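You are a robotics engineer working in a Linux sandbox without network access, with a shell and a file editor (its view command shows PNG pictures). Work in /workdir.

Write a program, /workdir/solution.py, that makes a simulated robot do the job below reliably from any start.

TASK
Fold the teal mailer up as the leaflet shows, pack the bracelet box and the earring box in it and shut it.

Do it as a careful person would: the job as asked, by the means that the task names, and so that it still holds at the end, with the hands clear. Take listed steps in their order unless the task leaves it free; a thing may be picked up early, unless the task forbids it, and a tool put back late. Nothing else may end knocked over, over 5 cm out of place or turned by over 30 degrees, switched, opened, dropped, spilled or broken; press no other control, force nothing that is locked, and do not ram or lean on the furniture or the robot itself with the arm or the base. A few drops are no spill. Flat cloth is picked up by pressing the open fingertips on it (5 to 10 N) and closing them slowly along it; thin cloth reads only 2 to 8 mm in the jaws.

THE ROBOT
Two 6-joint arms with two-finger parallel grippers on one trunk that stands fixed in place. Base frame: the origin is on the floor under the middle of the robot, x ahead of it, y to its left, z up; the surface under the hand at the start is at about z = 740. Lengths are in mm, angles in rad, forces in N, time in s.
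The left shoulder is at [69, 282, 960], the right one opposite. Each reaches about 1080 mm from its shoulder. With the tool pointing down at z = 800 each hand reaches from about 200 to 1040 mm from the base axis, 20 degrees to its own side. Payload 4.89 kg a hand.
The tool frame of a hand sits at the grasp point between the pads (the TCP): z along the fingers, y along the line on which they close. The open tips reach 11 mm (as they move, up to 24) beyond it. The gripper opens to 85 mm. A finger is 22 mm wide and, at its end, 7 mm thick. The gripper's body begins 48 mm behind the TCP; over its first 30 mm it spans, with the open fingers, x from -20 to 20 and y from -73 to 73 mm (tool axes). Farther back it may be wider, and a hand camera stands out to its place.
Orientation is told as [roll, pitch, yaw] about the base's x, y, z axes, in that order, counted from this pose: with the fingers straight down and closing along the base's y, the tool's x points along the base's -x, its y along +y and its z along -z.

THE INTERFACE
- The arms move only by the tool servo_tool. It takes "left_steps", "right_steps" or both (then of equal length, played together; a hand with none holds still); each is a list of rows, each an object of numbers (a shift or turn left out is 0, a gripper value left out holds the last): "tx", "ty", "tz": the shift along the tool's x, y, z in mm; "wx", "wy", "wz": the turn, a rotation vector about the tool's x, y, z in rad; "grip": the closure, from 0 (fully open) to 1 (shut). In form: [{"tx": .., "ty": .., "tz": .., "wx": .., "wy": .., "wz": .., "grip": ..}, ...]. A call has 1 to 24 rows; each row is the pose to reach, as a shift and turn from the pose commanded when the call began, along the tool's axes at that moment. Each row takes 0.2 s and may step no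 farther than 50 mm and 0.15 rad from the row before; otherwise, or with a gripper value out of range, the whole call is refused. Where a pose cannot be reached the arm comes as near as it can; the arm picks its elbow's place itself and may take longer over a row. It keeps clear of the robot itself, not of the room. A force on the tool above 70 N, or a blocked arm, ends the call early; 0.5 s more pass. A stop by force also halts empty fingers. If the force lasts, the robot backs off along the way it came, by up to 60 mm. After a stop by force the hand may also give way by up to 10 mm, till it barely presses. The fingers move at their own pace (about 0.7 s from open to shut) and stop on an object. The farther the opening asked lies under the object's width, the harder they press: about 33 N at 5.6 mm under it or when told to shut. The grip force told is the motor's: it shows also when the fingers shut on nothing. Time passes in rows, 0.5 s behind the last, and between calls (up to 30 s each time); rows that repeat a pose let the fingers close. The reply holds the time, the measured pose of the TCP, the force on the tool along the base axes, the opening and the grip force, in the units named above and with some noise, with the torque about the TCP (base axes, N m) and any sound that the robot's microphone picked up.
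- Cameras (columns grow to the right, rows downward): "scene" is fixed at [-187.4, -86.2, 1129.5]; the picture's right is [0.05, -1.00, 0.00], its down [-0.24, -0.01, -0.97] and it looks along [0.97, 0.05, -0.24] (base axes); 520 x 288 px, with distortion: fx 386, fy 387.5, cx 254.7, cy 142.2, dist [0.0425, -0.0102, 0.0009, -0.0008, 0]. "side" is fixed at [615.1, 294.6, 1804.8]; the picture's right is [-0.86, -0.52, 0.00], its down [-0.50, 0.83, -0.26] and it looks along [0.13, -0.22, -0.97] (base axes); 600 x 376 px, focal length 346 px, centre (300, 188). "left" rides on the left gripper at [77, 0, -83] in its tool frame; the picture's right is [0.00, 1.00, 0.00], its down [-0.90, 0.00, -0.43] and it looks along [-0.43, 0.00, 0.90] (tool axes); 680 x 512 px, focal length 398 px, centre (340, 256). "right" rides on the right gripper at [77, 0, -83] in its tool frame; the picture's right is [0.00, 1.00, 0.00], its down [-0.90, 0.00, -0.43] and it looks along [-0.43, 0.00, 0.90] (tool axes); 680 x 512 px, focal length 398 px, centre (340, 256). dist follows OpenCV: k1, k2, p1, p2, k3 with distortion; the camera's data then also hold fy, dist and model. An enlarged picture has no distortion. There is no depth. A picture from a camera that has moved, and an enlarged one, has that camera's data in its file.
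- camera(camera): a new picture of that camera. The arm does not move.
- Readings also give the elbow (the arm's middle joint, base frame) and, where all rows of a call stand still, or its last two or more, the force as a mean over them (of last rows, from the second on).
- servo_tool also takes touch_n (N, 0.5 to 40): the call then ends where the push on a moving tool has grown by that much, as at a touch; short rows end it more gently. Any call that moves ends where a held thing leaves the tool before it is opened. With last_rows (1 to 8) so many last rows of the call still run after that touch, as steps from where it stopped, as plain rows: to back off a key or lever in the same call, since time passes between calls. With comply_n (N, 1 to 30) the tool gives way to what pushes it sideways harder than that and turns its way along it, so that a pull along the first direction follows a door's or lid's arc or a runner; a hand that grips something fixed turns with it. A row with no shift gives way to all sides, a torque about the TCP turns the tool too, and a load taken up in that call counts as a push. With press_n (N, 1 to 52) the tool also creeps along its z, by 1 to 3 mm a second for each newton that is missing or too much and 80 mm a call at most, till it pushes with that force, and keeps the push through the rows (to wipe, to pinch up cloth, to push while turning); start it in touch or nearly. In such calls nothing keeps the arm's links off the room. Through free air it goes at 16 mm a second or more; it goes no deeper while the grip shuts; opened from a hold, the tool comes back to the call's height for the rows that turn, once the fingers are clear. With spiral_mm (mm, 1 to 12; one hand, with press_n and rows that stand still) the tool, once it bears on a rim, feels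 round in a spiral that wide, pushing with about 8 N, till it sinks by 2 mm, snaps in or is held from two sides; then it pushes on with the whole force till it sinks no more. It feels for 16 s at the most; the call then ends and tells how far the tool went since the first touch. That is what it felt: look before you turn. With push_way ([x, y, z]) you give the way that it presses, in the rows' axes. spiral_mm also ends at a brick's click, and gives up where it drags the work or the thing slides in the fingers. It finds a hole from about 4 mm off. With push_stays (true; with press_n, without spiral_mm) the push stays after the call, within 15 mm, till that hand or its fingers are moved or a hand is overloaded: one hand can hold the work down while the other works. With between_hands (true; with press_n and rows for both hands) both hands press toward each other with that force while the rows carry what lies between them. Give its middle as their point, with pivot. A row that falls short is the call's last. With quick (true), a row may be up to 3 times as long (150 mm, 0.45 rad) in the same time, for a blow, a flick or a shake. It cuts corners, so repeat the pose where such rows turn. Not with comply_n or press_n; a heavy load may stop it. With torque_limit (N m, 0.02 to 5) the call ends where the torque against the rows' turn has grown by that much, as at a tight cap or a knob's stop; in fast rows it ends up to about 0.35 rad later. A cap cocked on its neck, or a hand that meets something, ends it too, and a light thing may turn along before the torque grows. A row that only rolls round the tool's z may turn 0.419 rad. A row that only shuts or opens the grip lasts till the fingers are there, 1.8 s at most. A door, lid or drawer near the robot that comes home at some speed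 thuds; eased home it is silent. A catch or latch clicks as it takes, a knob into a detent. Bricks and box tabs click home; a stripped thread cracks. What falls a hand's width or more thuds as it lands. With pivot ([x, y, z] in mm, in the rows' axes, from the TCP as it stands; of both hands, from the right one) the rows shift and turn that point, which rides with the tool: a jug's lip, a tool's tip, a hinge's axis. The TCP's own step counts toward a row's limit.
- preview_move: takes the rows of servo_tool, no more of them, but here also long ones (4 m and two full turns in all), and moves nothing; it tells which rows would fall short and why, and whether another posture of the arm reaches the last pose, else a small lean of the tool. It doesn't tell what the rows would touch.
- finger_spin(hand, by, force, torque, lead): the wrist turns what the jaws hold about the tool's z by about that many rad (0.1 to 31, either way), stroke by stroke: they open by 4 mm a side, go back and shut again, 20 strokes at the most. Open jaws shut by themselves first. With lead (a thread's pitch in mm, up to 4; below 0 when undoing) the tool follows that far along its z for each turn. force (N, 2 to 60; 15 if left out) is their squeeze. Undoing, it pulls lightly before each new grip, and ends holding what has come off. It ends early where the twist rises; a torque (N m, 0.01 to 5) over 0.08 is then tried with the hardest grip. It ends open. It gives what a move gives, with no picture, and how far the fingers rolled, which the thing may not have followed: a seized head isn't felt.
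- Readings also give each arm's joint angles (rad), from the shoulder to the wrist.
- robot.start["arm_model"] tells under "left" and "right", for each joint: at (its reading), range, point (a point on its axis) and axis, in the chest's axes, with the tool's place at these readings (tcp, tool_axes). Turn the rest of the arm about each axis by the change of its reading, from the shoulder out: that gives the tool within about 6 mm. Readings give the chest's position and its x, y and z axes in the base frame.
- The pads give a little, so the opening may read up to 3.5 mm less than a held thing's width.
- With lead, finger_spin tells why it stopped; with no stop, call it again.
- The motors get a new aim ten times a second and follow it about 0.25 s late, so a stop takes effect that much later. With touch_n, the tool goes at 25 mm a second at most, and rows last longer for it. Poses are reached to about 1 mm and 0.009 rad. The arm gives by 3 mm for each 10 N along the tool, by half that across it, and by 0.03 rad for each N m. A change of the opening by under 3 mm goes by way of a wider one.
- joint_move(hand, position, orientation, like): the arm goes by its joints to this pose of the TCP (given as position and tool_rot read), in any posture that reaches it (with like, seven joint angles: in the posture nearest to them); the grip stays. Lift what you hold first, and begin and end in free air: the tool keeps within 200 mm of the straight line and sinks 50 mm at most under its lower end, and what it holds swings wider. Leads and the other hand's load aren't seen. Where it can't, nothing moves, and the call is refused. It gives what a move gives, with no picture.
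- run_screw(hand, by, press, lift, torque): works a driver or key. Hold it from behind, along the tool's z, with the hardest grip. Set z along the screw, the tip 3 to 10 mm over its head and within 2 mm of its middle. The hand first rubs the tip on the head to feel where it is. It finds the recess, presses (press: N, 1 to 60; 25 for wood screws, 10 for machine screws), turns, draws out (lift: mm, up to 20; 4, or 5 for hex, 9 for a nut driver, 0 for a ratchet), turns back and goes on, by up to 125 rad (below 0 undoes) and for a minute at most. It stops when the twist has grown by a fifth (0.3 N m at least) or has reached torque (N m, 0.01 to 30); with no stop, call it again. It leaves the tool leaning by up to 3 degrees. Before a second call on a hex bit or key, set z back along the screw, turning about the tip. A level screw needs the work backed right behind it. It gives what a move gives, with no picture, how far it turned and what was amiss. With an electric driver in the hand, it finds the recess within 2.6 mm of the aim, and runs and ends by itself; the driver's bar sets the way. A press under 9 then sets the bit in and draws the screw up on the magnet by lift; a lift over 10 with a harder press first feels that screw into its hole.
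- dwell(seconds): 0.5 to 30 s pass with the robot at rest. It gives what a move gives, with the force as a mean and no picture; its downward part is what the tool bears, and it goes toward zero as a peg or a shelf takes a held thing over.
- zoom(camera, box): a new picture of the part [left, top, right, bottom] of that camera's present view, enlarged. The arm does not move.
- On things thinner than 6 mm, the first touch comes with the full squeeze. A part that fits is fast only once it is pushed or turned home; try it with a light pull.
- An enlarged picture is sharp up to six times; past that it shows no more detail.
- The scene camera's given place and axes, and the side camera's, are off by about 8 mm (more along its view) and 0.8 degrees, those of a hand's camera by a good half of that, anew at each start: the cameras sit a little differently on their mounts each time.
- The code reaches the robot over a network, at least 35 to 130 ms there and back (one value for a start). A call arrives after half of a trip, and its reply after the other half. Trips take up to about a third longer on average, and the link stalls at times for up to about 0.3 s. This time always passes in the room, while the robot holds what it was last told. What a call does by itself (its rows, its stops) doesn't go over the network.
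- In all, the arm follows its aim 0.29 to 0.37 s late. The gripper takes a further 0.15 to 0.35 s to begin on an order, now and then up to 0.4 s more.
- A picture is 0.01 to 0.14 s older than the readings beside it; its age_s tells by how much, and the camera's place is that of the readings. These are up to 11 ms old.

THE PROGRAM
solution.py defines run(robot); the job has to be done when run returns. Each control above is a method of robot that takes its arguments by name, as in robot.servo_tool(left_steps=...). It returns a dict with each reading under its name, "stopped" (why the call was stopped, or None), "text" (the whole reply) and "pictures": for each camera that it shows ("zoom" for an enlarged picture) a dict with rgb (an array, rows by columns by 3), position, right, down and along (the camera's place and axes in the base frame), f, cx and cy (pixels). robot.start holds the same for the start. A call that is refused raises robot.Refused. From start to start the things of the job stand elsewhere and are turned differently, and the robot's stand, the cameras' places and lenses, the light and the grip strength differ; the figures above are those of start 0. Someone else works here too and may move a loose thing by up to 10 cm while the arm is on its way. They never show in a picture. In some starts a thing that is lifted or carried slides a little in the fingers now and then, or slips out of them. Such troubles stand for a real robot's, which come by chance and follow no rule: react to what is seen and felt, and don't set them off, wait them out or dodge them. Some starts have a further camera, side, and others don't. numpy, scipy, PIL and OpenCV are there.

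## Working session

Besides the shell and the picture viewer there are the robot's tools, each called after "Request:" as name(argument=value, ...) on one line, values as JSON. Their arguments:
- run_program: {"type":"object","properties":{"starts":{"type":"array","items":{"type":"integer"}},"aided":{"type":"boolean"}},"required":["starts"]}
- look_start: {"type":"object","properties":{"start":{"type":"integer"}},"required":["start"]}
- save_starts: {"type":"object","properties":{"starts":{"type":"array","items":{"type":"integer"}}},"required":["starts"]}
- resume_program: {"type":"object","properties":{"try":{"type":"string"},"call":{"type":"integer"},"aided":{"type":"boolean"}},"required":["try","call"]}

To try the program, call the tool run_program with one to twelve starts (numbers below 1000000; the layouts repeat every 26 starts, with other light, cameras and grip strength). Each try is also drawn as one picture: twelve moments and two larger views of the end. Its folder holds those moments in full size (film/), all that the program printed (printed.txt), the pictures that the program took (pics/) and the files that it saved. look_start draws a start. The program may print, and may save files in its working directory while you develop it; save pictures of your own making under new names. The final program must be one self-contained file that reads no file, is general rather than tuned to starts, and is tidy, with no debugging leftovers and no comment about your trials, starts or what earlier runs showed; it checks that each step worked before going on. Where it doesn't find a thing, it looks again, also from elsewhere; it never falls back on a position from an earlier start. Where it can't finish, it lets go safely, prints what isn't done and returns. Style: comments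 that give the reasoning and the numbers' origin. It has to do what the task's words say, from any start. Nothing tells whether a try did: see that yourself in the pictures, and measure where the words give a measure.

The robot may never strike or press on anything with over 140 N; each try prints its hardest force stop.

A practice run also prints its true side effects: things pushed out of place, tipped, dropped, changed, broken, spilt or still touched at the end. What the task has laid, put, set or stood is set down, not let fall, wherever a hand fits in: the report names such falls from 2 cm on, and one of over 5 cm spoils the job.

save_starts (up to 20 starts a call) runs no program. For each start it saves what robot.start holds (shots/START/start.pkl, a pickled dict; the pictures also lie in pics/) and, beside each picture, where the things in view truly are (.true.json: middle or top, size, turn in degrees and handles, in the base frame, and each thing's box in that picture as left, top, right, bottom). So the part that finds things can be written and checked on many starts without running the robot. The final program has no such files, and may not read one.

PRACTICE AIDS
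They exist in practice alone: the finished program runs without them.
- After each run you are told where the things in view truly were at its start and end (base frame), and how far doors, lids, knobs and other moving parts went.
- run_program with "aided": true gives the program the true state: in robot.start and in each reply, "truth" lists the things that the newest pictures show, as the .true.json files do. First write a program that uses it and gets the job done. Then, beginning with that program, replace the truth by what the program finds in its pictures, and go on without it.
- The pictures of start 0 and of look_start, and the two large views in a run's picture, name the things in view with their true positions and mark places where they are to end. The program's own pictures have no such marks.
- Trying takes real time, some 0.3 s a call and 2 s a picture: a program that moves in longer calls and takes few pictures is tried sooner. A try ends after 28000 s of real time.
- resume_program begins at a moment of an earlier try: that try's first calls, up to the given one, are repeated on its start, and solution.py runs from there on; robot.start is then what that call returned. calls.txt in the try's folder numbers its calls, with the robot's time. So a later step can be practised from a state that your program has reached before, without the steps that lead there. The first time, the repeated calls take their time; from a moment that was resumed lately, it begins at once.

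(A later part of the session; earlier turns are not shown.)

```bash
cd /workdir; ls -la runs/015_start11 runs/015_start11/*/ | head -60; cat runs/015_start11/log.txt; cat runs/014_start11/log.txt
```

```text
runs/015_start11:
total 1200
drwxr-xr-x  4 agent agent    4096 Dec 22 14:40 .
drwxr-xr-x 15 agent agent    4096 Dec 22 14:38 ..
-rw-r--r--  1 agent agent     468 Jan  1  1970 calls.txt
drwxr-xr-x  2 agent agent    4096 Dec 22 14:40 film
-rw-r--r--  1 agent agent 1175503 Jan  1  1970 film.png
-rw-r--r--  1 agent agent    1811 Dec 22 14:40 log.txt
drwxr-xr-x  2 agent agent    4096 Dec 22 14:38 pics
-rw-r--r--  1 agent agent       0 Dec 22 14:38 printed.txt
-rw-r--r--  1 agent agent   28436 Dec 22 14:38 solution.py

runs/015_start11/film/:
total 2504
drwxr-xr-x 2 agent agent   4096 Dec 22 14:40 .
drwxr-xr-x 4 agent agent   4096 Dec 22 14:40 ..
-rw-r--r-- 1 agent agent 202756 Jan  1  1970 00_0s.png
-rw-r--r-- 1 agent agent 212161 Jan  1  1970 01_7s.png
-rw-r--r-- 1 agent agent 212161 Jan  1  1970 02_7s.png
-rw-r--r-- 1 agent agent 212194 Jan  1  1970 03_14s.png
-rw-r--r-- 1 agent agent 212194 Jan  1  1970 04_14s.png
-rw-r--r-- 1 agent agent 211251 Jan  1  1970 05_20s.png
-rw-r--r-- 1 agent agent 211251 Jan  1  1970 06_20s.png
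-rw-r--r-- 1 agent agent 208359 Jan  1  1970 07_27s.png
-rw-r--r-- 1 agent agent 208359 Jan  1  1970 08_27s.png
-rw-r--r-- 1 agent agent 209024 Jan  1  1970 09_33s.png
-rw-r--r-- 1 agent agent 209024 Jan  1  1970 10_33s.png
-rw-r--r-- 1 agent agent 226983 Jan  1  1970 11_37s.png

runs/015_start11/pics/:
total 1456
drwxr-xr-x 2 agent agent   4096 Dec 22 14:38 .
drwxr-xr-x 4 agent agent   4096 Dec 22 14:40 ..
-rw-r--r-- 1 agent agent    191 Jan  1  1970 000_left.json
-rw-r--r-- 1 agent agent 468693 Jan  1  1970 000_left.png
-rw-r--r-- 1 agent agent    195 Jan  1  1970 000_right.json
-rw-r--r-- 1 agent agent 468513 Jan  1  1970 000_right.png
-rw-r--r-- 1 agent agent    274 Jan  1  1970 000_scene.json
-rw-r--r-- 1 agent agent 192652 Jan  1  1970 000_scene.png
-rw-r--r-- 1 agent agent    197 Jan  1  1970 000_side.json
-rw-r--r-- 1 agent agent 325051 Jan  1  1970 000_side.png
--- stage 0
[2] s0 2.7s L(-130.2,-0.5,3.7)F(0,-2,8) R(129.8,1.0,3.7)F(-1,-3,13) | 
[3] mv 3.8s L(-130.4,-1.2,3.7)F(1,5,9) R(130.0,0.0,3.8)F(-1,4,11) | teal(643,-206,741,-88,0) 
[4] mv 5.0s L(-130.4,-1.7,3.7)F(0,4,8) R(130.6,-1.0,3.6)F(0,4,11) | teal(637,-206,741,-88,0) 
[5] mv 7.3s L(-130.6,-5.3,3.8)F(-1,4,9) R(130.2,-0.7,3.8)F(0,4,10) | teal(615,-207,741,-89,0) 
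[6] mv 8.4s L(-130.0,-10.9,3.9)F(-2,2,8) R(129.4,-5.9,3.9)F(1,3,10) | teal(596,-208,742,-89,0) 
[7] mv 9.7s L(-130.0,-11.0,3.5)F(-4,0,20) R(129.5,-6.1,3.5)F(-3,2,25) | 
[8] mv 11.4s L(-129.9,-9.0,3.4)F(-4,-11,22) R(129.4,-7.2,3.4)F(2,-9,26) | teal(603,-208,741,-88,0) 
[9] mv 13.9s L(-130.8,-9.5,3.5)F(-1,-8,21) R(129.2,-6.2,3.2)F(2,-12,29) | teal(627,-208,741,-89,0) 
[10] mv 15.3s L(-130.5,-6.7,3.3)F(-3,-9,21) R(128.9,-5.3,3.3)F(4,-10,23) | teal(649,-207,741,-88,0) 
[11] mv 17.2s L(-131.6,-18.5,3.4)F(-0,6,19) R(129.0,-12.5,3.5)F(-1,9,22) | teal(606,-209,741,-89,0) 
[12] mv 18.7s L(-133.4,-16.7,3.5)F(8,-0,19) R(127.3,-14.9,3.3)F(10,1,24) | teal(602,-194,741,-88,0) 
[13] mv 19.8s L(-134.2,-17.8,22.8) R(125.1,-13.9,22.7) | teal(601,-192,742,-89,0) 
[14] s0 22.3s L(-129.7,-0.4,2.5)F(-1,-0,10) R(129.7,0.8,2.4)F(-0,-3,15) | 
[15] mv 23.9s L(-130.0,6.3,2.5)F(-1,-5,14) R(129.4,3.7,2.1)F(2,-8,16) | teal(635,-192,741,-88,0) 
[16] mv 26.8s L(-131.4,-1.8,2.4)F(-1,5,9) R(127.9,-3.9,2.4)F(0,4,13) | teal(607,-193,741,-88,0) 
[17] mv 28.3s L(-126.9,-3.9,2.5)F(-5,-1,12) R(133.1,-3.3,2.4)F(-5,-1,14) | teal(606,-207,741,-89,0) 
[18] s0 29.2s L(-126.7,-3.8,2.1)F(-15,-8,45) | 
[19] s0 30.3s R(137.8,-3.6,2.5)F(-8,-0,12) | 
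[20] s0 31.4s R(145.9,-3.8,2.4)F(-7,-1,13) | 
[21] s0 33.0s R(135.5,-3.7,2.8)F(5,1,9) | 
[22] s0 34.1s R(127.4,-3.8,2.8)F(7,-0,12) | 
[23] s0 35.2s R(127.2,-3.8,2.5)F(3,-3,22) | 
[24] s0 37.3s R(145.3,-2.4,2.4)F(-13,2,24) | 
--- stage 0
[2] s0 2.7s L(-130.0,-0.2,3.8)F(1,0,6) R(130.2,1.0,3.8)F(-1,-3,9) | 
[3] s0 4.7s L(-132.4,-17.1,3.7)F(-1,4,9) R(128.3,-12.8,4.0)F(1,3,7) | teal(600,-202,742,-89,0) 
[4] s0 5.7s L(-133.4,-19.3,29.8) R(128.4,-15.4,30.8) | 
[5] hold 9.1s L(-38.0,29.3,6.3)F(-4,-7,21) R(34.0,-143.1,9.1) | 
[6] hold 10.0s L(-37.8,29.6,6.2)F(-10,-13,41) | 
[7] lift_edge 12.0s R(33.9,-140.4,-0.2) | 
[8] lift_edge 13.3s R(31.2,-135.0,0.1)F(1,-5,3) | teal(602,-203,741,-88,0) 
[9] lift_edge 14.8s R(29.5,-128.8,20.1) | teal(605,-204,741,-88,0) 
[10] lift_edge 16.4s R(29.7,-108.2,32.8) | 
[11] lift_edge 17.9s R(30.6,-83.7,36.7) | 
[12] front_wall 19.6s R(32.7,-35.9,39.1) | 
[13] front_wall 23.5s R(33.0,-24.0,4.5)F(-0,-8,16) | 
[14] front_wall 25.6s R(31.9,-95.6,41.0) | 
--- stage 1
[15] hold 30.3s L(-34.7,199.1,8.1)F(-3,-4,15) R(26.0,316.1,8.2) | 
[16] hold 31.2s L(-33.6,198.4,8.0)F(-6,-11,32) | teal(608,-205,742,-88,0) 
[17] hold 32.1s L(-34.2,198.5,7.8)F(-8,-14,39) | 
[18] lift_edge 33.2s R(24.7,311.8,2.7)F(1,1,4) | 
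[19] lift_edge 34.5s R(24.3,306.7,2.4)F(1,3,6) | 
[20] lift_edge 36.0s R(23.9,291.8,16.5) | 
[21] lift_edge 37.6s R(24.4,263.8,21.7) | 
[22] lift_edge 39.1s R(24.0,234.1,16.7) | 
[23] back_wall 40.8s R(24.5,294.2,30.1) | 
[24] back_wall 45.2s R(21.7,263.2,26.8)w70.8 | 
[25] back_wall 47.4s R(22.7,240.0,26.6) | 
[26] hold 50.9s L(-150.8,-4.2,6.1)F(-2,-5,21) | 
[27] hold 51.8s L(-150.6,-4.0,5.7)F(-13,-11,42) | Lt=2 
[28] back_wall 56.5s R(22.8,-77.3,148.7) | 
[29] back_wall 59.5s L(-32.5,30.8,42.6) | teal(609,-207,742,-88,0) 
[30] back_wall 63.4s L(-32.9,29.7,6.8)F(-3,-5,19) | 
[31] hold 66.5s L(-154.1,-6.9,6.1)F(-6,-7,34) | Lt=0 
[32] hold 67.4s L(-154.1,-6.9,6.0)F(-8,-11,44) | 
[33] back_wall 69.3s R(20.6,69.9,207.5) | 
[34] back_wall 70.7s R(22.2,70.1,258.3)w40.0 | 
--- stage 2
[35] hold 75.3s L(-33.5,-17.0,6.4)F(-3,-1,17) R(200.2,78.6,119.8) | 
[36] hold 76.2s L(-33.5,-17.0,6.2)F(-8,-4,36) | 
[37] hold 77.1s L(-33.5,-17.0,6.1)F(-11,-8,46) | 
[38] ears 79.9s R(123.9,95.5,14.1) | 
[39] ears 84.6s R(59.2,37.3,17.1) | 
[40] ears 87.5s R(166.6,26.0,18.0) | 
[41] ears 89.6s R(118.7,-99.7,13.4) | teal(611,-208,741,-88,0) 
[42] ears 94.3s R(59.3,-38.7,18.0) | 
[43] ears 96.2s R(167.2,-28.4,18.6) | 
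--- stage 3
[44] s3 100.2s L(-205.5,-1.4,121.7) | 
[45] hold 104.7s R(30.2,-14.9,6.0)F(3,-8,35) | 
[46] hold 105.6s R(30.2,-14.9,5.9)F(6,-10,45) | 
[47] ears 108.6s L(-120.3,97.5,16.7) | 
[48] ears 113.3s L(-59.1,36.6,18.5) | 
[49] ears 115.3s L(-168.7,25.0,18.5) | 
[50] ears 117.4s L(-121.8,-97.5,15.5) | 
[51] ears 122.1s L(-59.7,-37.3,18.9) | 
[52] ears 124.0s L(-167.3,-27.0,18.2) | 
--- stage 4
[53] side_up 127.8s L(-243.2,-0.1,10.1) | 
[54] lift_edge 128.8s L(-241.6,0.5,0.1) | 
[55] lift_edge 130.2s L(-240.4,0.2,-0.2)F(-11,-1,1) | 
[56] lift_edge 131.7s L(-236.8,0.1,21.6)F(-12,-1,2) | Li=10 Lt=10 
[57] lift_edge 133.2s L(-224.1,0.8,40.6)F(-7,0,4) | Li=31 Lt=13 
[58] lift_edge 134.7s L(-202.0,0.1,49.5) | Li=56 
[59] side_up 139.2s L(-196.0,-0.1,14.0) | Li=38 Lt=5 Lo=5 
[60] side_up 141.4s L(-110.4,-0.1,98.2)F(-1,-1,1) | Li=42 Lt=7 Lo=70 
--- stage 5
[61] roll_over 143.1s L(-85.9,0.4,73.9)w38.2F(-0,1,3) | Lt=11 Li=54 Lo=95 
[62] roll_over 144.2s L(-83.5,0.3,62.2)w38.2F(1,2,3) | Lt=13 Li=76 
[63] roll_over 145.5s L(-80.1,-0.5,46.8)w38.2F(1,0,2) | Li=106 Lo=103 
[64] roll_over 147.1s L(-80.5,-1.1,28.4)w37.9 | Li=132 Lt=9 Lo=91 
[65] roll_over 150.8s L(-95.2,-0.7,27.6)w6.7F(-4,-1,2) | Li=154 Lt=25 
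[66] roll_over 153.1s L(-93.6,-0.8,27.6)w30.0F(0,0,2) | Li=141 Lo=81 Lt=15 
[67] roll_over 154.2s L(-93.1,-0.9,94.5)w29.6 | Li=89 Lt=11 Lo=53 
```

View /workdir/start0/pics/000_side.png

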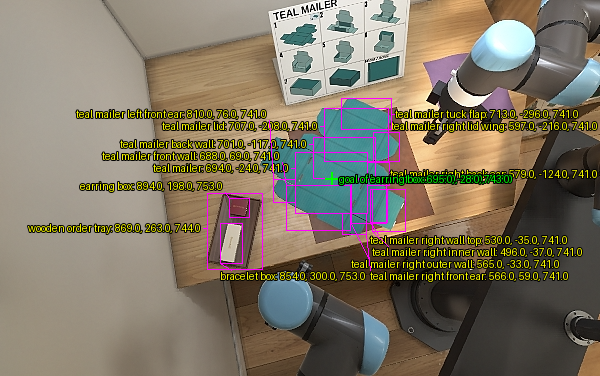

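```bash
cd /workdir && cat dev/top.py dev/summ.py dev/rect.py dev/mont.py; python dev/summ.py | cut -c1-220; cat shots/0/pics/000_side.true.json | head -c 1500
```

```text
import sys;sys.path.insert(0,'dev')
from rect import *
ims=[]
for s in range(26):
    sc=0.2
    o=rect(f'shots/{s}/pics/000_side.png',(0,0),-90,740,-950,950,0,1500,sc)
    def px(x,y): return (int((-y+950)*sc),int((1500-x)*sc))
    for y in(420,-420):
        cv2.circle(o,px(60,y),4,(0,0,255),-1);cv2.circle(o,px(60,y),int(915*sc),(0,0,255),1)
    cv2.putText(o,str(s),(5,20),0,.7,(0,255,255),2)
    ims.append(o)
while len(ims)%5: ims.append(ims[0]*0)
cv2.imwrite('dev/a.png',np.vstack([np.hstack(ims[i:i+5]) for i in range(0,len(ims),5)]))
import json,glob,pickle,numpy as np
from PIL import Image, ImageDraw
for s in range(26):
    T={}
    for f in glob.glob(f'shots/{s}/pics/*.true.json'):
        for t in json.load(open(f))['things']: T[t['name']]=t
    d=pickle.load(open(f'shots/{s}/start.pkl','rb'))
    print(s,list(d['pictures']),d['left_position'],d['right_position'],d['chest position'])
    for n,t in T.items():
        if 'size' in t: print('    ',n,t.get('centre',t.get('top')),t['size'],t['yaw'])
for cam in ['side','scene']:
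  for k in range(3):
    ims=[Image.fromarray(pickle.load(open(f'shots/{s}/start.pkl','rb'))['pictures'][cam]['rgb']) for s in range(9*k,min(26,9*k+9))]
    w,h=ims[0].size
    M=Image.new('RGB',(3*w,3*h))
    for i,im in enumerate(ims):
        ImageDraw.Draw(im).text((5,5),str(9*k+i),fill=(255,0,0))
        M.paste(im,(i%3*w,i//3*h))
    M.save(f'dev/m_{cam}{k}.png')
import sys,json,numpy as np,cv2
def rect(f,c0,yaw,z,x0,x1,y0,y1,s):
    c=json.load(open(f[:-4]+'.json'));im=cv2.imread(f)
    X,Y=np.meshgrid(np.arange(x0,x1,1/s),np.arange(y1,y0,-1/s))
    a=np.radians(yaw)
    P=np.stack([c0[0]+X*np.cos(a)-Y*np.sin(a),c0[1]+X*np.sin(a)+Y*np.cos(a),X*0+z],-1)-c['position']
    zz=P@c['along'];u=c['cx']+c['f']*(P@c['right'])/zz-.5;v=c['cy']+c['f']*(P@c['down'])/zz-.5
    o=cv2.remap(im,u.astype('f4'),v.astype('f4'),cv2.INTER_CUBIC)
    return o
if __name__=='__main__':
    x0,x1,y0,y1,s=-245,245,-140,320,3.
    o=None
    for n in ('002_right','003_zoom','004_zoom','005_zoom'):
        q=rect(f'runs/004_start11/pics/{n}.png',(645.5,-205.6),-88.1,742.8,x0,x1,y0,y1,s)
        if o is None:o=q
        else:
            m=cv2.erode((q.sum(2)>0).astype('u1'),np.ones((9,9)))>0;o[m]=q[m]
    cv2.imwrite('dev/blank.png',o)
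import sys
from PIL import Image, ImageDraw
def mont(files,out,cols=3,scale=1.0):
    ims=[Image.open(f).convert('RGB') for f in files]
    ims=[im.resize((int(im.width*scale),int(im.height*scale)),Image.LANCZOS) for im in ims]
    w=max(i.width for i in ims);h=max(i.height for i in ims)
    M=Image.new('RGB',(cols*w,(len(ims)+cols-1)//cols*h))
    for i,im in enumerate(ims):
        ImageDraw.Draw(im).text((3,3),files[i].split('/')[-1],fill=(255,0,0))
        M.paste(im,(i%cols*w,i//cols*h))
    M.save(out)
if __name__=='__main__':
    mont(sys.argv[4:],sys.argv[1],int(sys.argv[2]),float(sys.argv[3]))
0 ['scene', 'right', 'left', 'side'] [624.8, 321.0, 1012.9] [530.3, -181.5, 1054.6] [0.2, 0.0, 959.9]
     teal mailer [694.0, -24.0, 741.0] [196.0, 123.0, 3.0] -176.0
     bracelet box [854.0, 300.0, 753.0] [110.0, 42.0, 19.0] 111.0
     teal mailer inside [695.0, -28.0, 743.0] [152.0, 96.0] -176.0
     earring box [894.0, 198.0, 753.0] [50.0, 50.0, 19.0] 21.0
     wooden order tray [869.0, 263.0, 744.0] [125.0, 215.0, 8.0] 21.0
1 ['scene', 'right', 'left', 'side'] [589.2, 207.3, 980.5] [652.7, -297.5, 1022.0] [-0.1, -0.1, 960.1]
     teal mailer [660.0, -69.0, 741.0] [196.0, 123.0, 3.0] -102.0
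     bracelet box [1012.0, 97.0, 753.0] [110.0, 42.0, 19.0] -54.0
     teal mailer inside [664.0, -70.0, 743.0] [152.0, 96.0] -102.0
     earring box [947.0, 186.0, 753.0] [50.0, 50.0, 19.0] -144.0
2 ['scene', 'right', 'left', 'side'] [310.6, 782.7, 982.2] [560.2, 23.4, 1024.3] [0.1, 0.0, 959.7]
     teal mailer [526.0, 384.0, 741.0] [196.0, 123.0, 3.0] -137.0
     bracelet box [536.0, 639.0, 753.0] [110.0, 42.0, 19.0] -4.0
     teal mailer inside [529.0, 381.0, 743.0] [152.0, 96.0] -137.0
     earring box [426.0, 647.0, 753.0] [50.0, 50.0, 19.0] -94.0
     wooden order tray [496.0, 642.0, 744.0] [125.0, 215.0, 8.0] -94.0
3 ['scene', 'right', 'left', 'side'] [296.8, 770.8, 1015.5] [467.1, 82.6, 1032.6] [-0.0, -0.1, 959.9]
     teal mailer [489.0, 274.0, 741.0] [196.0, 123.0, 3.0] -107.0
     bracelet box [528.0, 715.0, 753.0] [110.0, 42.0, 19.0] 108.0
     teal mailer inside [493.0, 273.0, 743.0] [152.0, 96.0] -107.0
     earring box [562.0, 611.0, 753.0] [50.0, 50.0, 19.0] 18.0
     wooden order tray [540.0, 677.0, 744.0] [125.0, 215.0, 8.0] 18.0
4 ['scene', 'right', 'left', 'side'] [285.4, 763.1, 984.2] [560.4, 17.4, 1030.9] [-0.1, -0.1, 960.0]
     teal mailer [519.0, 273.0, 741.0] [196.0, 123.0, 3.0] -73.0
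     bracelet box [545.0, 709.0, 753.0] [110.0, 42.0, 19.0] 131.0
     teal mailer inside [523.0, 274.0, 743.0] [152.0, 96.0] -73.0
     earring box [617.0, 626.0, 753.0] [50.0, 50.0, 19.0] 41.0
     wooden order tray [571.0, 679.0, 744.0] [125.0, 215.0, 8.0] 41.0
5 ['scene', 'right', 'left', 'side'] [583.8, 176.3, 1050.5] [629.2, -380.6, 1041.2] [0.0, 0.1, 960.1]
     teal mailer [691.0, -143.0, 741.0] [196.0, 123.0, 3.0] 146.0
     bracelet box [975.0, -9.0, 753.0] [110.0, 42.0, 19.0] 52.0
     teal mailer inside [689.0, -146.0, 743.0] [152.0, 96.0] 146.0
     earring box [907.0, -95.0, 753.0] [50.0, 50.0, 19.0] -38.0
     mailer leaflet [885.0, -517.0, 873.0] [420.0, 193.0, 265.0] -140.0
6 ['scene', 'right', 'left', 'side'] [428.7, 566.6, 1101.8] [605.7, -423.2, 982.0] [0.2, -0.0, 959.9]
     teal mailer [726.0, -257.0, 741.0] [196.0, 123.0, 3.0] -21.0
     bracelet box [985.0, 63.0, 753.0] [110.0, 42.0, 19.0] -72.0
     teal mailer inside [728.0, -254.0, 743.0] [152.0, 96.0] -21.0
     earring box [951.0, 168.0, 753.0] [50.0, 50.0, 19.0] -162.0
     mailer leaflet [938.0, -570.0, 873.0] [420.0, 193.0, 265.0] -119.0
7 ['scene', 'right', 'left', 'side'] [538.1, 156.0, 1068.2] [647.6, -283.9, 975.3] [-0.0, -0.0, 960.2]
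     teal mailer [803.0, -133.0, 741.0] [196.0, 123.0, 3.0] 157.0
     bracelet box [1052.0, 87.0, 753.0] [110.0, 42.0, 19.0] 2.0
     teal mailer inside [802.0, -137.0, 743.0] [152.0, 96.0] 157.0
     earring box [942.0, 83.0, 753.0] [50.0, 50.0, 19.0] -88.0
8 ['scene', 'right', 'left', 'side'] [525.4, 281.6, 983.3] [525.8, -194.0, 1052.4] [-0.2, 0.0, 960.0]
     teal mailer [684.0, -49.0, 741.0] [196.0, 123.0, 3.0] -156.0
     bracelet box [906.0, 156.0, 753.0] [110.0, 42.0, 19.0] -111.0
     teal mailer inside [686.0, -53.0, 743.0] [152.0, 96.0] -156.0
     earring box [945.0, 259.0, 753.0] [50.0, 50.0, 19.0] 159.0
9 ['scene', 'right', 'left', 'side'] [403.1, 591.6, 1044.3] [647.8, -388.1, 1066.2] [-0.0, 0.0, 960.0]
     teal mailer [687.0, -166.0, 741.0] [196.0, 123.0, 3.0] 152.0
     bracelet box [925.0, 92.0, 753.0] [110.0, 42.0, 19.0] -158.0
     teal mailer inside [686.0, -169.0, 743.0] [152.0, 96.0] 152.0
     earring box [1027.0, 132.0, 753.0] [50.0, 50.0, 19.0] 112.0
     mailer leaflet [1009.0, -447.0, 873.0] [420.0, 193.0, 265.0] -129.0
10 ['scene', 'right', 'left', 'side'] [709.3, 267.4, 1008.0] [642.2, -228.2, 997.4] [-0.1, 0.1, 960.0]
     teal mailer [781.0, -56.0, 741.0] [196.0, 123.0, 3.0] 144.0
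     bracelet box [962.0, 163.0, 753.0] [110.0, 42.0, 19.0] -107.0
     teal mailer inside [779.0, -59.0, 743.0] [152.0, 96.0] 144.0
     earring box [994.0, 268.0, 753.0] [50.0, 50.0, 19.0] 163.0
11 ['scene', 'right', 'left', 'side'] [553.0, 92.8, 996.5] [552.5, -340.8, 1051.2] [-0.0, -0.1, 960.0]
     teal mailer [645.0, -206.0, 741.0] [196.0, 123.0, 3.0] -88.0
     bracelet box [1041.0, -106.0, 753.0] [110.0, 42.0, 19.0] -57.0
     teal mailer inside [649.0, -205.0, 743.0] [152.0, 96.0] -88.0
     earring box [981.0, -14.0, 753.0] [50.0, 50.0, 19.0] -147.0
12 ['scene', 'right', 'left', 'side'] [655.6, 338.7, 1061.9] [609.8, -187.2, 989.1] [0.2, -0.2, 960.1]
     teal mailer [756.0, -36.0, 741.0] [196.0, 123.0, 3.0] -125.0
     bracelet box [1001.0, 170.0, 753.0] [110.0, 42.0, 19.0] 117.0
     teal mailer inside [759.0, -38.0, 743.0] [152.0, 96.0] -125.0
     earring box [1051.0, 72.0, 753.0] [50.0, 50.0, 19.0] 27.0
13 ['scene', 'right', 'left', 'side'] [597.5, 180.5, 1076.7] [631.9, -351.1, 1030.4] [-0.0, -0.2, 959.9]
     teal mailer [647.0, -250.0, 741.0] [196.0, 123.0, 3.0] 134.0
     bracelet box [968.0, 28.0, 753.0] [110.0, 42.0, 19.0] 5.0
     teal mailer inside [644.0, -253.0, 743.0] [152.0, 96.0] 134.0
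     earring box [859.0, 18.0, 753.0] [50.0, 50.0, 19.0] -85.0
14 ['scene', 'right', 'left', 'side'] [608.2, 261.9, 991.2] [573.8, -328.2, 1037.1] [0.1, -0.2, 960.0]
     teal mailer [602.0, -134.0, 741.0] [196.0, 123.0, 3.0] 163.0
     bracelet box [928.0, 93.0, 753.0] [110.0, 42.0, 19.0] -81.0
     teal mailer inside [601.0, -138.0, 743.0] [152.0, 96.0] 163.0
     earring box [910.0, 201.0, 753.0] [50.0, 50.0, 19.0] -171.0
15 ['scene', 'right', 'left', 'side'] [475.6, 510.5, 976.1] [467.7, 79.9, 1046.1] [0.1, 0.1, 960.1]
     teal mailer [556.0, 184.0, 741.0] [196.0, 123.0, 3.0] -83.0
     bracelet box [528.0, 596.0, 753.0] [110.0, 42.0, 19.0] -146.0
     teal mailer inside [560.0, 185.0, 743.0] [152.0, 96.0] -83.0
     earring box [620.0, 657.0, 753.0] [50.0, 50.0, 19.0] 124.0
     wooden order tray [562.0, 618.0, 744.0] [125.0, 215.0, 8.0] 124.0
16 ['scene', 'right', 'left', 'side'] [611.0, 160.6, 1025.7] [577.0, -277.5, 1028.9] [-0.1, -0.0, 960.1]
     teal mailer [566.0, -188.0, 741.0] [196.0, 123.0, 3.0] -90.0
     bracelet box [769.0, 112.0, 753.0] [110.0, 42.0, 19.0] 125.0
     teal mailer inside [570.0, -188.0, 743.0] [152.0, 96.0] -90.0
     earring box [832.0, 22.0, 753.0] [50.0, 50.0, 19.0] 35.0
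     wooden order tray [792.0, 79.0, 744.0] [125.0, 215.0, 8.0] 35.0
17 ['scene', 'right', 'left', 'side'] [394.8, 599.3, 1080.0] [534.5, -286.5, 1053.4] [-0.1, 0.0, 960.1]
     teal mailer [561.0, -134.0, 741.0] [196.0, 123.0, 3.0] -36.0
     bracelet box [1015.0, 148.0, 753.0] [110.0, 42.0, 19.0] 49.0
     teal mailer inside [564.0, -130.0, 743.0] [152.0, 96.0] -36.0
     earring box [943.0, 65.0, 753.0] [50.0, 50.0, 19.0] -41.0
18 ['scene', 'right', 'left', 'side'] [528.3, 285.2, 995.7] [651.4, -253.8, 1008.4] [0.1, -0.1, 960.1]
     teal mailer [669.0, -78.0, 741.0] [196.0, 123.0, 3.0] 180.0
     bracelet box [984.0, 89.0, 753.0] [110.0, 42.0, 19.0] -67.0
     teal mailer inside [669.0, -82.0, 743.0] [152.0, 96.0] 180.0
     earring box [940.0, 190.0, 753.0] [50.0, 50.0, 19.0] -157.0
     mailer leaflet [872.0, -428.0, 873.0] [420.0, 193.0, 265.0] -141.0
19 ['scene', 'right', 'left', 'side'] [589.4, 121.5, 994.5] [539.4, -378.5, 992.8] [-0.1, -0.1, 959.8]
     teal mailer [627.0, -140.0, 741.0] [196.0, 123.0, 3.0] 166.0
     bracelet box [970.0, -154.0, 753.0] [110.0, 42.0, 19.0] -47.0
     teal mailer inside [626.0, -144.0, 743.0] [152.0, 96.0] 166.0
     earring box [895.0, -74.0, 753.0] [50.0, 50.0, 19.0] -137.0
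20 ['scene', 'right', 'left', 'side'] [608.7, 230.9, 973.7] [566.0, -225.5, 1075.0] [0.0, 0.0, 959.9]
     teal mailer [665.0, -118.0, 741.0] [196.0, 123.0, 3.0] -116.0
     bracelet box [1050.0, 53.0, 753.0] [110.0, 42.0, 19.0] -64.0
     teal mailer inside [669.0, -120.0, 743.0] [152.0, 96.0] -116.0
     earring box [1002.0, 152.0, 753.0] [50.0, 50.0, 19.0] -154.0
21 ['scene', 'right', 'left', 'side'] [668.7, 263.6, 1027.6] [656.8, -216.5, 1020.5] [0.1, -0.1, 960.0]
     teal mailer [658.0, -75.0, 741.0] [196.0, 123.0, 3.0] 133.0
     bracelet box [895.0, 271.0, 753.0] [110.0, 42.0, 19.0] 114.0
     teal mailer inside [655.0, -77.0, 743.0] [152.0, 96.0] 133.0
     earring box [939.0, 170.0, 753.0] [50.0, 50.0, 19.0] 24.0
22 ['scene', 'right', 'left', 'side'] [422.7, 489.3, 1032.1] [556.3, 70.4, 1048.8] [0.1, 0.1, 960.1]
     teal mailer [449.0, 276.0, 741.0] [196.0, 123.0, 3.0] -133.0
     bracelet box [484.0, 600.0, 753.0] [110.0, 42.0, 19.0] -125.0
     teal mailer inside [452.0, 274.0, 743.0] [152.0, 96.0] -133.0
     earring box [547.0, 690.0, 753.0] [50.0, 50.0, 19.0] 145.0
     wooden order tray [507.0, 633.0, 744.0] [125.0, 215.0, 8.0] 145.0
23 ['scene', 'right', 'left', 'side'] [695.7, 272.0, 973.1] [679.8, -293.5, 996.0] [-0.0, -0.1, 960.1]
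     teal mailer [716.0, -98.0, 741.0] [196.0, 123.0, 3.0] -113.0
     bracelet box [944.0, 116.0, 753.0] [110.0, 42.0, 19.0] 164.0
     teal mailer inside [720.0, -99.0, 743.0] [152.0, 96.0] -113.0
     earring box [1050.0, 85.0, 753.0] [50.0, 50.0, 19.0] 74.0
     mailer leaflet [917.0, -438.0, 873.0] [420.0, 193.0, 265.0] -145.0
24 ['scene', 'right', 'left', 'side'] [647.5, 152.4, 1026.6] [582.7, -384.5, 987.9] [-0.1, -0.2, 960.0]
     teal mailer [583.0, -244.0, 742.0] [196.0, 123.0, 3.0] 174.0
     bracelet box [874.0, -22.0, 753.0] [110.0, 42.0, 19.0] 158.0
     teal mailer inside [582.0, -248.0, 743.0] [152.0, 96.0] 174.0
     earring box [976.0, -63.0, 753.0] [50.0, 50.0, 19.0] 68.0
25 ['scene', 'right', 'left', 'side'] [375.9, 636.7, 1022.6] [602.7, -240.5, 1043.5] [0.0, 0.1, 960.0]
     teal mailer [739.0, -59.0, 741.0] [196.0, 123.0, 3.0] 116.0
     bracelet box [974.0, 284.0, 753.0] [110.0, 42.0, 19.0] 95.0
     teal mailer inside [735.0, -61.0, 743.0] [152.0, 96.0] 116.0
     earring box [983.0, 175.0, 753.0] [50.0, 50.0, 19.0] 5.0
     mailer leaflet [961.0, -354.0, 873.0] [420.0, 193.0, 265.0] -135.0
{"time_s": 0.0, "things": [{"name": "teal mailer", "centre": [694.0, -24.0, 741.0], "size": [196.0, 123.0, 3.0], "yaw": -176.0, "tilt": 0, "foot_top_z": [740.0, 743.0], "box": [295, 152, 367, 213]}, {"name": "bracelet box", "centre": [854.0, 300.0, 753.0], "size": [110.0, 42.0, 19.0], "yaw": 111.0, "tilt": 0, "foot_top_z": [744.0, 763.0], "box": [220, 223, 242, 263]}, {"name": "teal mailer inside", "top": [695.0, -28.0, 743.0], "size": [152.0, 96.0], "yaw": -176.0}, {"name": "earring box", "centre": [894.0, 198.0, 753.0], "size": [50.0, 50.0, 19.0], "yaw": 21.0, "tilt": 0, "foot_top_z": [744.0, 763.0], "box": [229, 198, 249, 217]}, {"name": "teal mailer right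 back ear", "centre": [579.0, -124.0, 741.0], "handles": [[556.0, -121.0, 741.0]], "moves": "turns", "axis": [-0.07, 1.0, 0.0], "pivot": [606.0, -124.0, 741.0], "now": 0.0, "shut_open": [90.0, 0.0], "box": [367, 162, 389, 185]}, {"name": "teal mailer right lid wing", "centre": [597.0, -216.0, 741.0], "handles": [[575.0, -231.0, 741.0]], "moves": "turns", "axis": [-0.07, 1.0, 0.0], "pivot": [620.0, -212.0, 741.0], "now": 0.0, "shut_open": [90.0, 0.0], "box": [373, 132, 399, 161]}, {"name": "teal mailer right wall top", "centre": [530.0, -35.0, 741.0], "moves": "turns", "axis": [-0.07, 1.0, 0.0], "pivot": [534.0, -35.0, 741.0], "now": 0.0, "shut_open": [90.0, 0.0], "box": [370, 189, 387, 222]}, {"name": "teal mailer right inner wall", "centre": [496.0, -37.0, 741.0], "handles": [[473.0, -39.0, 741.0]], "moves": "turns", "ax
```

```bash
cd /workdir && python dev/top.py && cp dev/a.png dev/top.png
```

```text
(no output)
```

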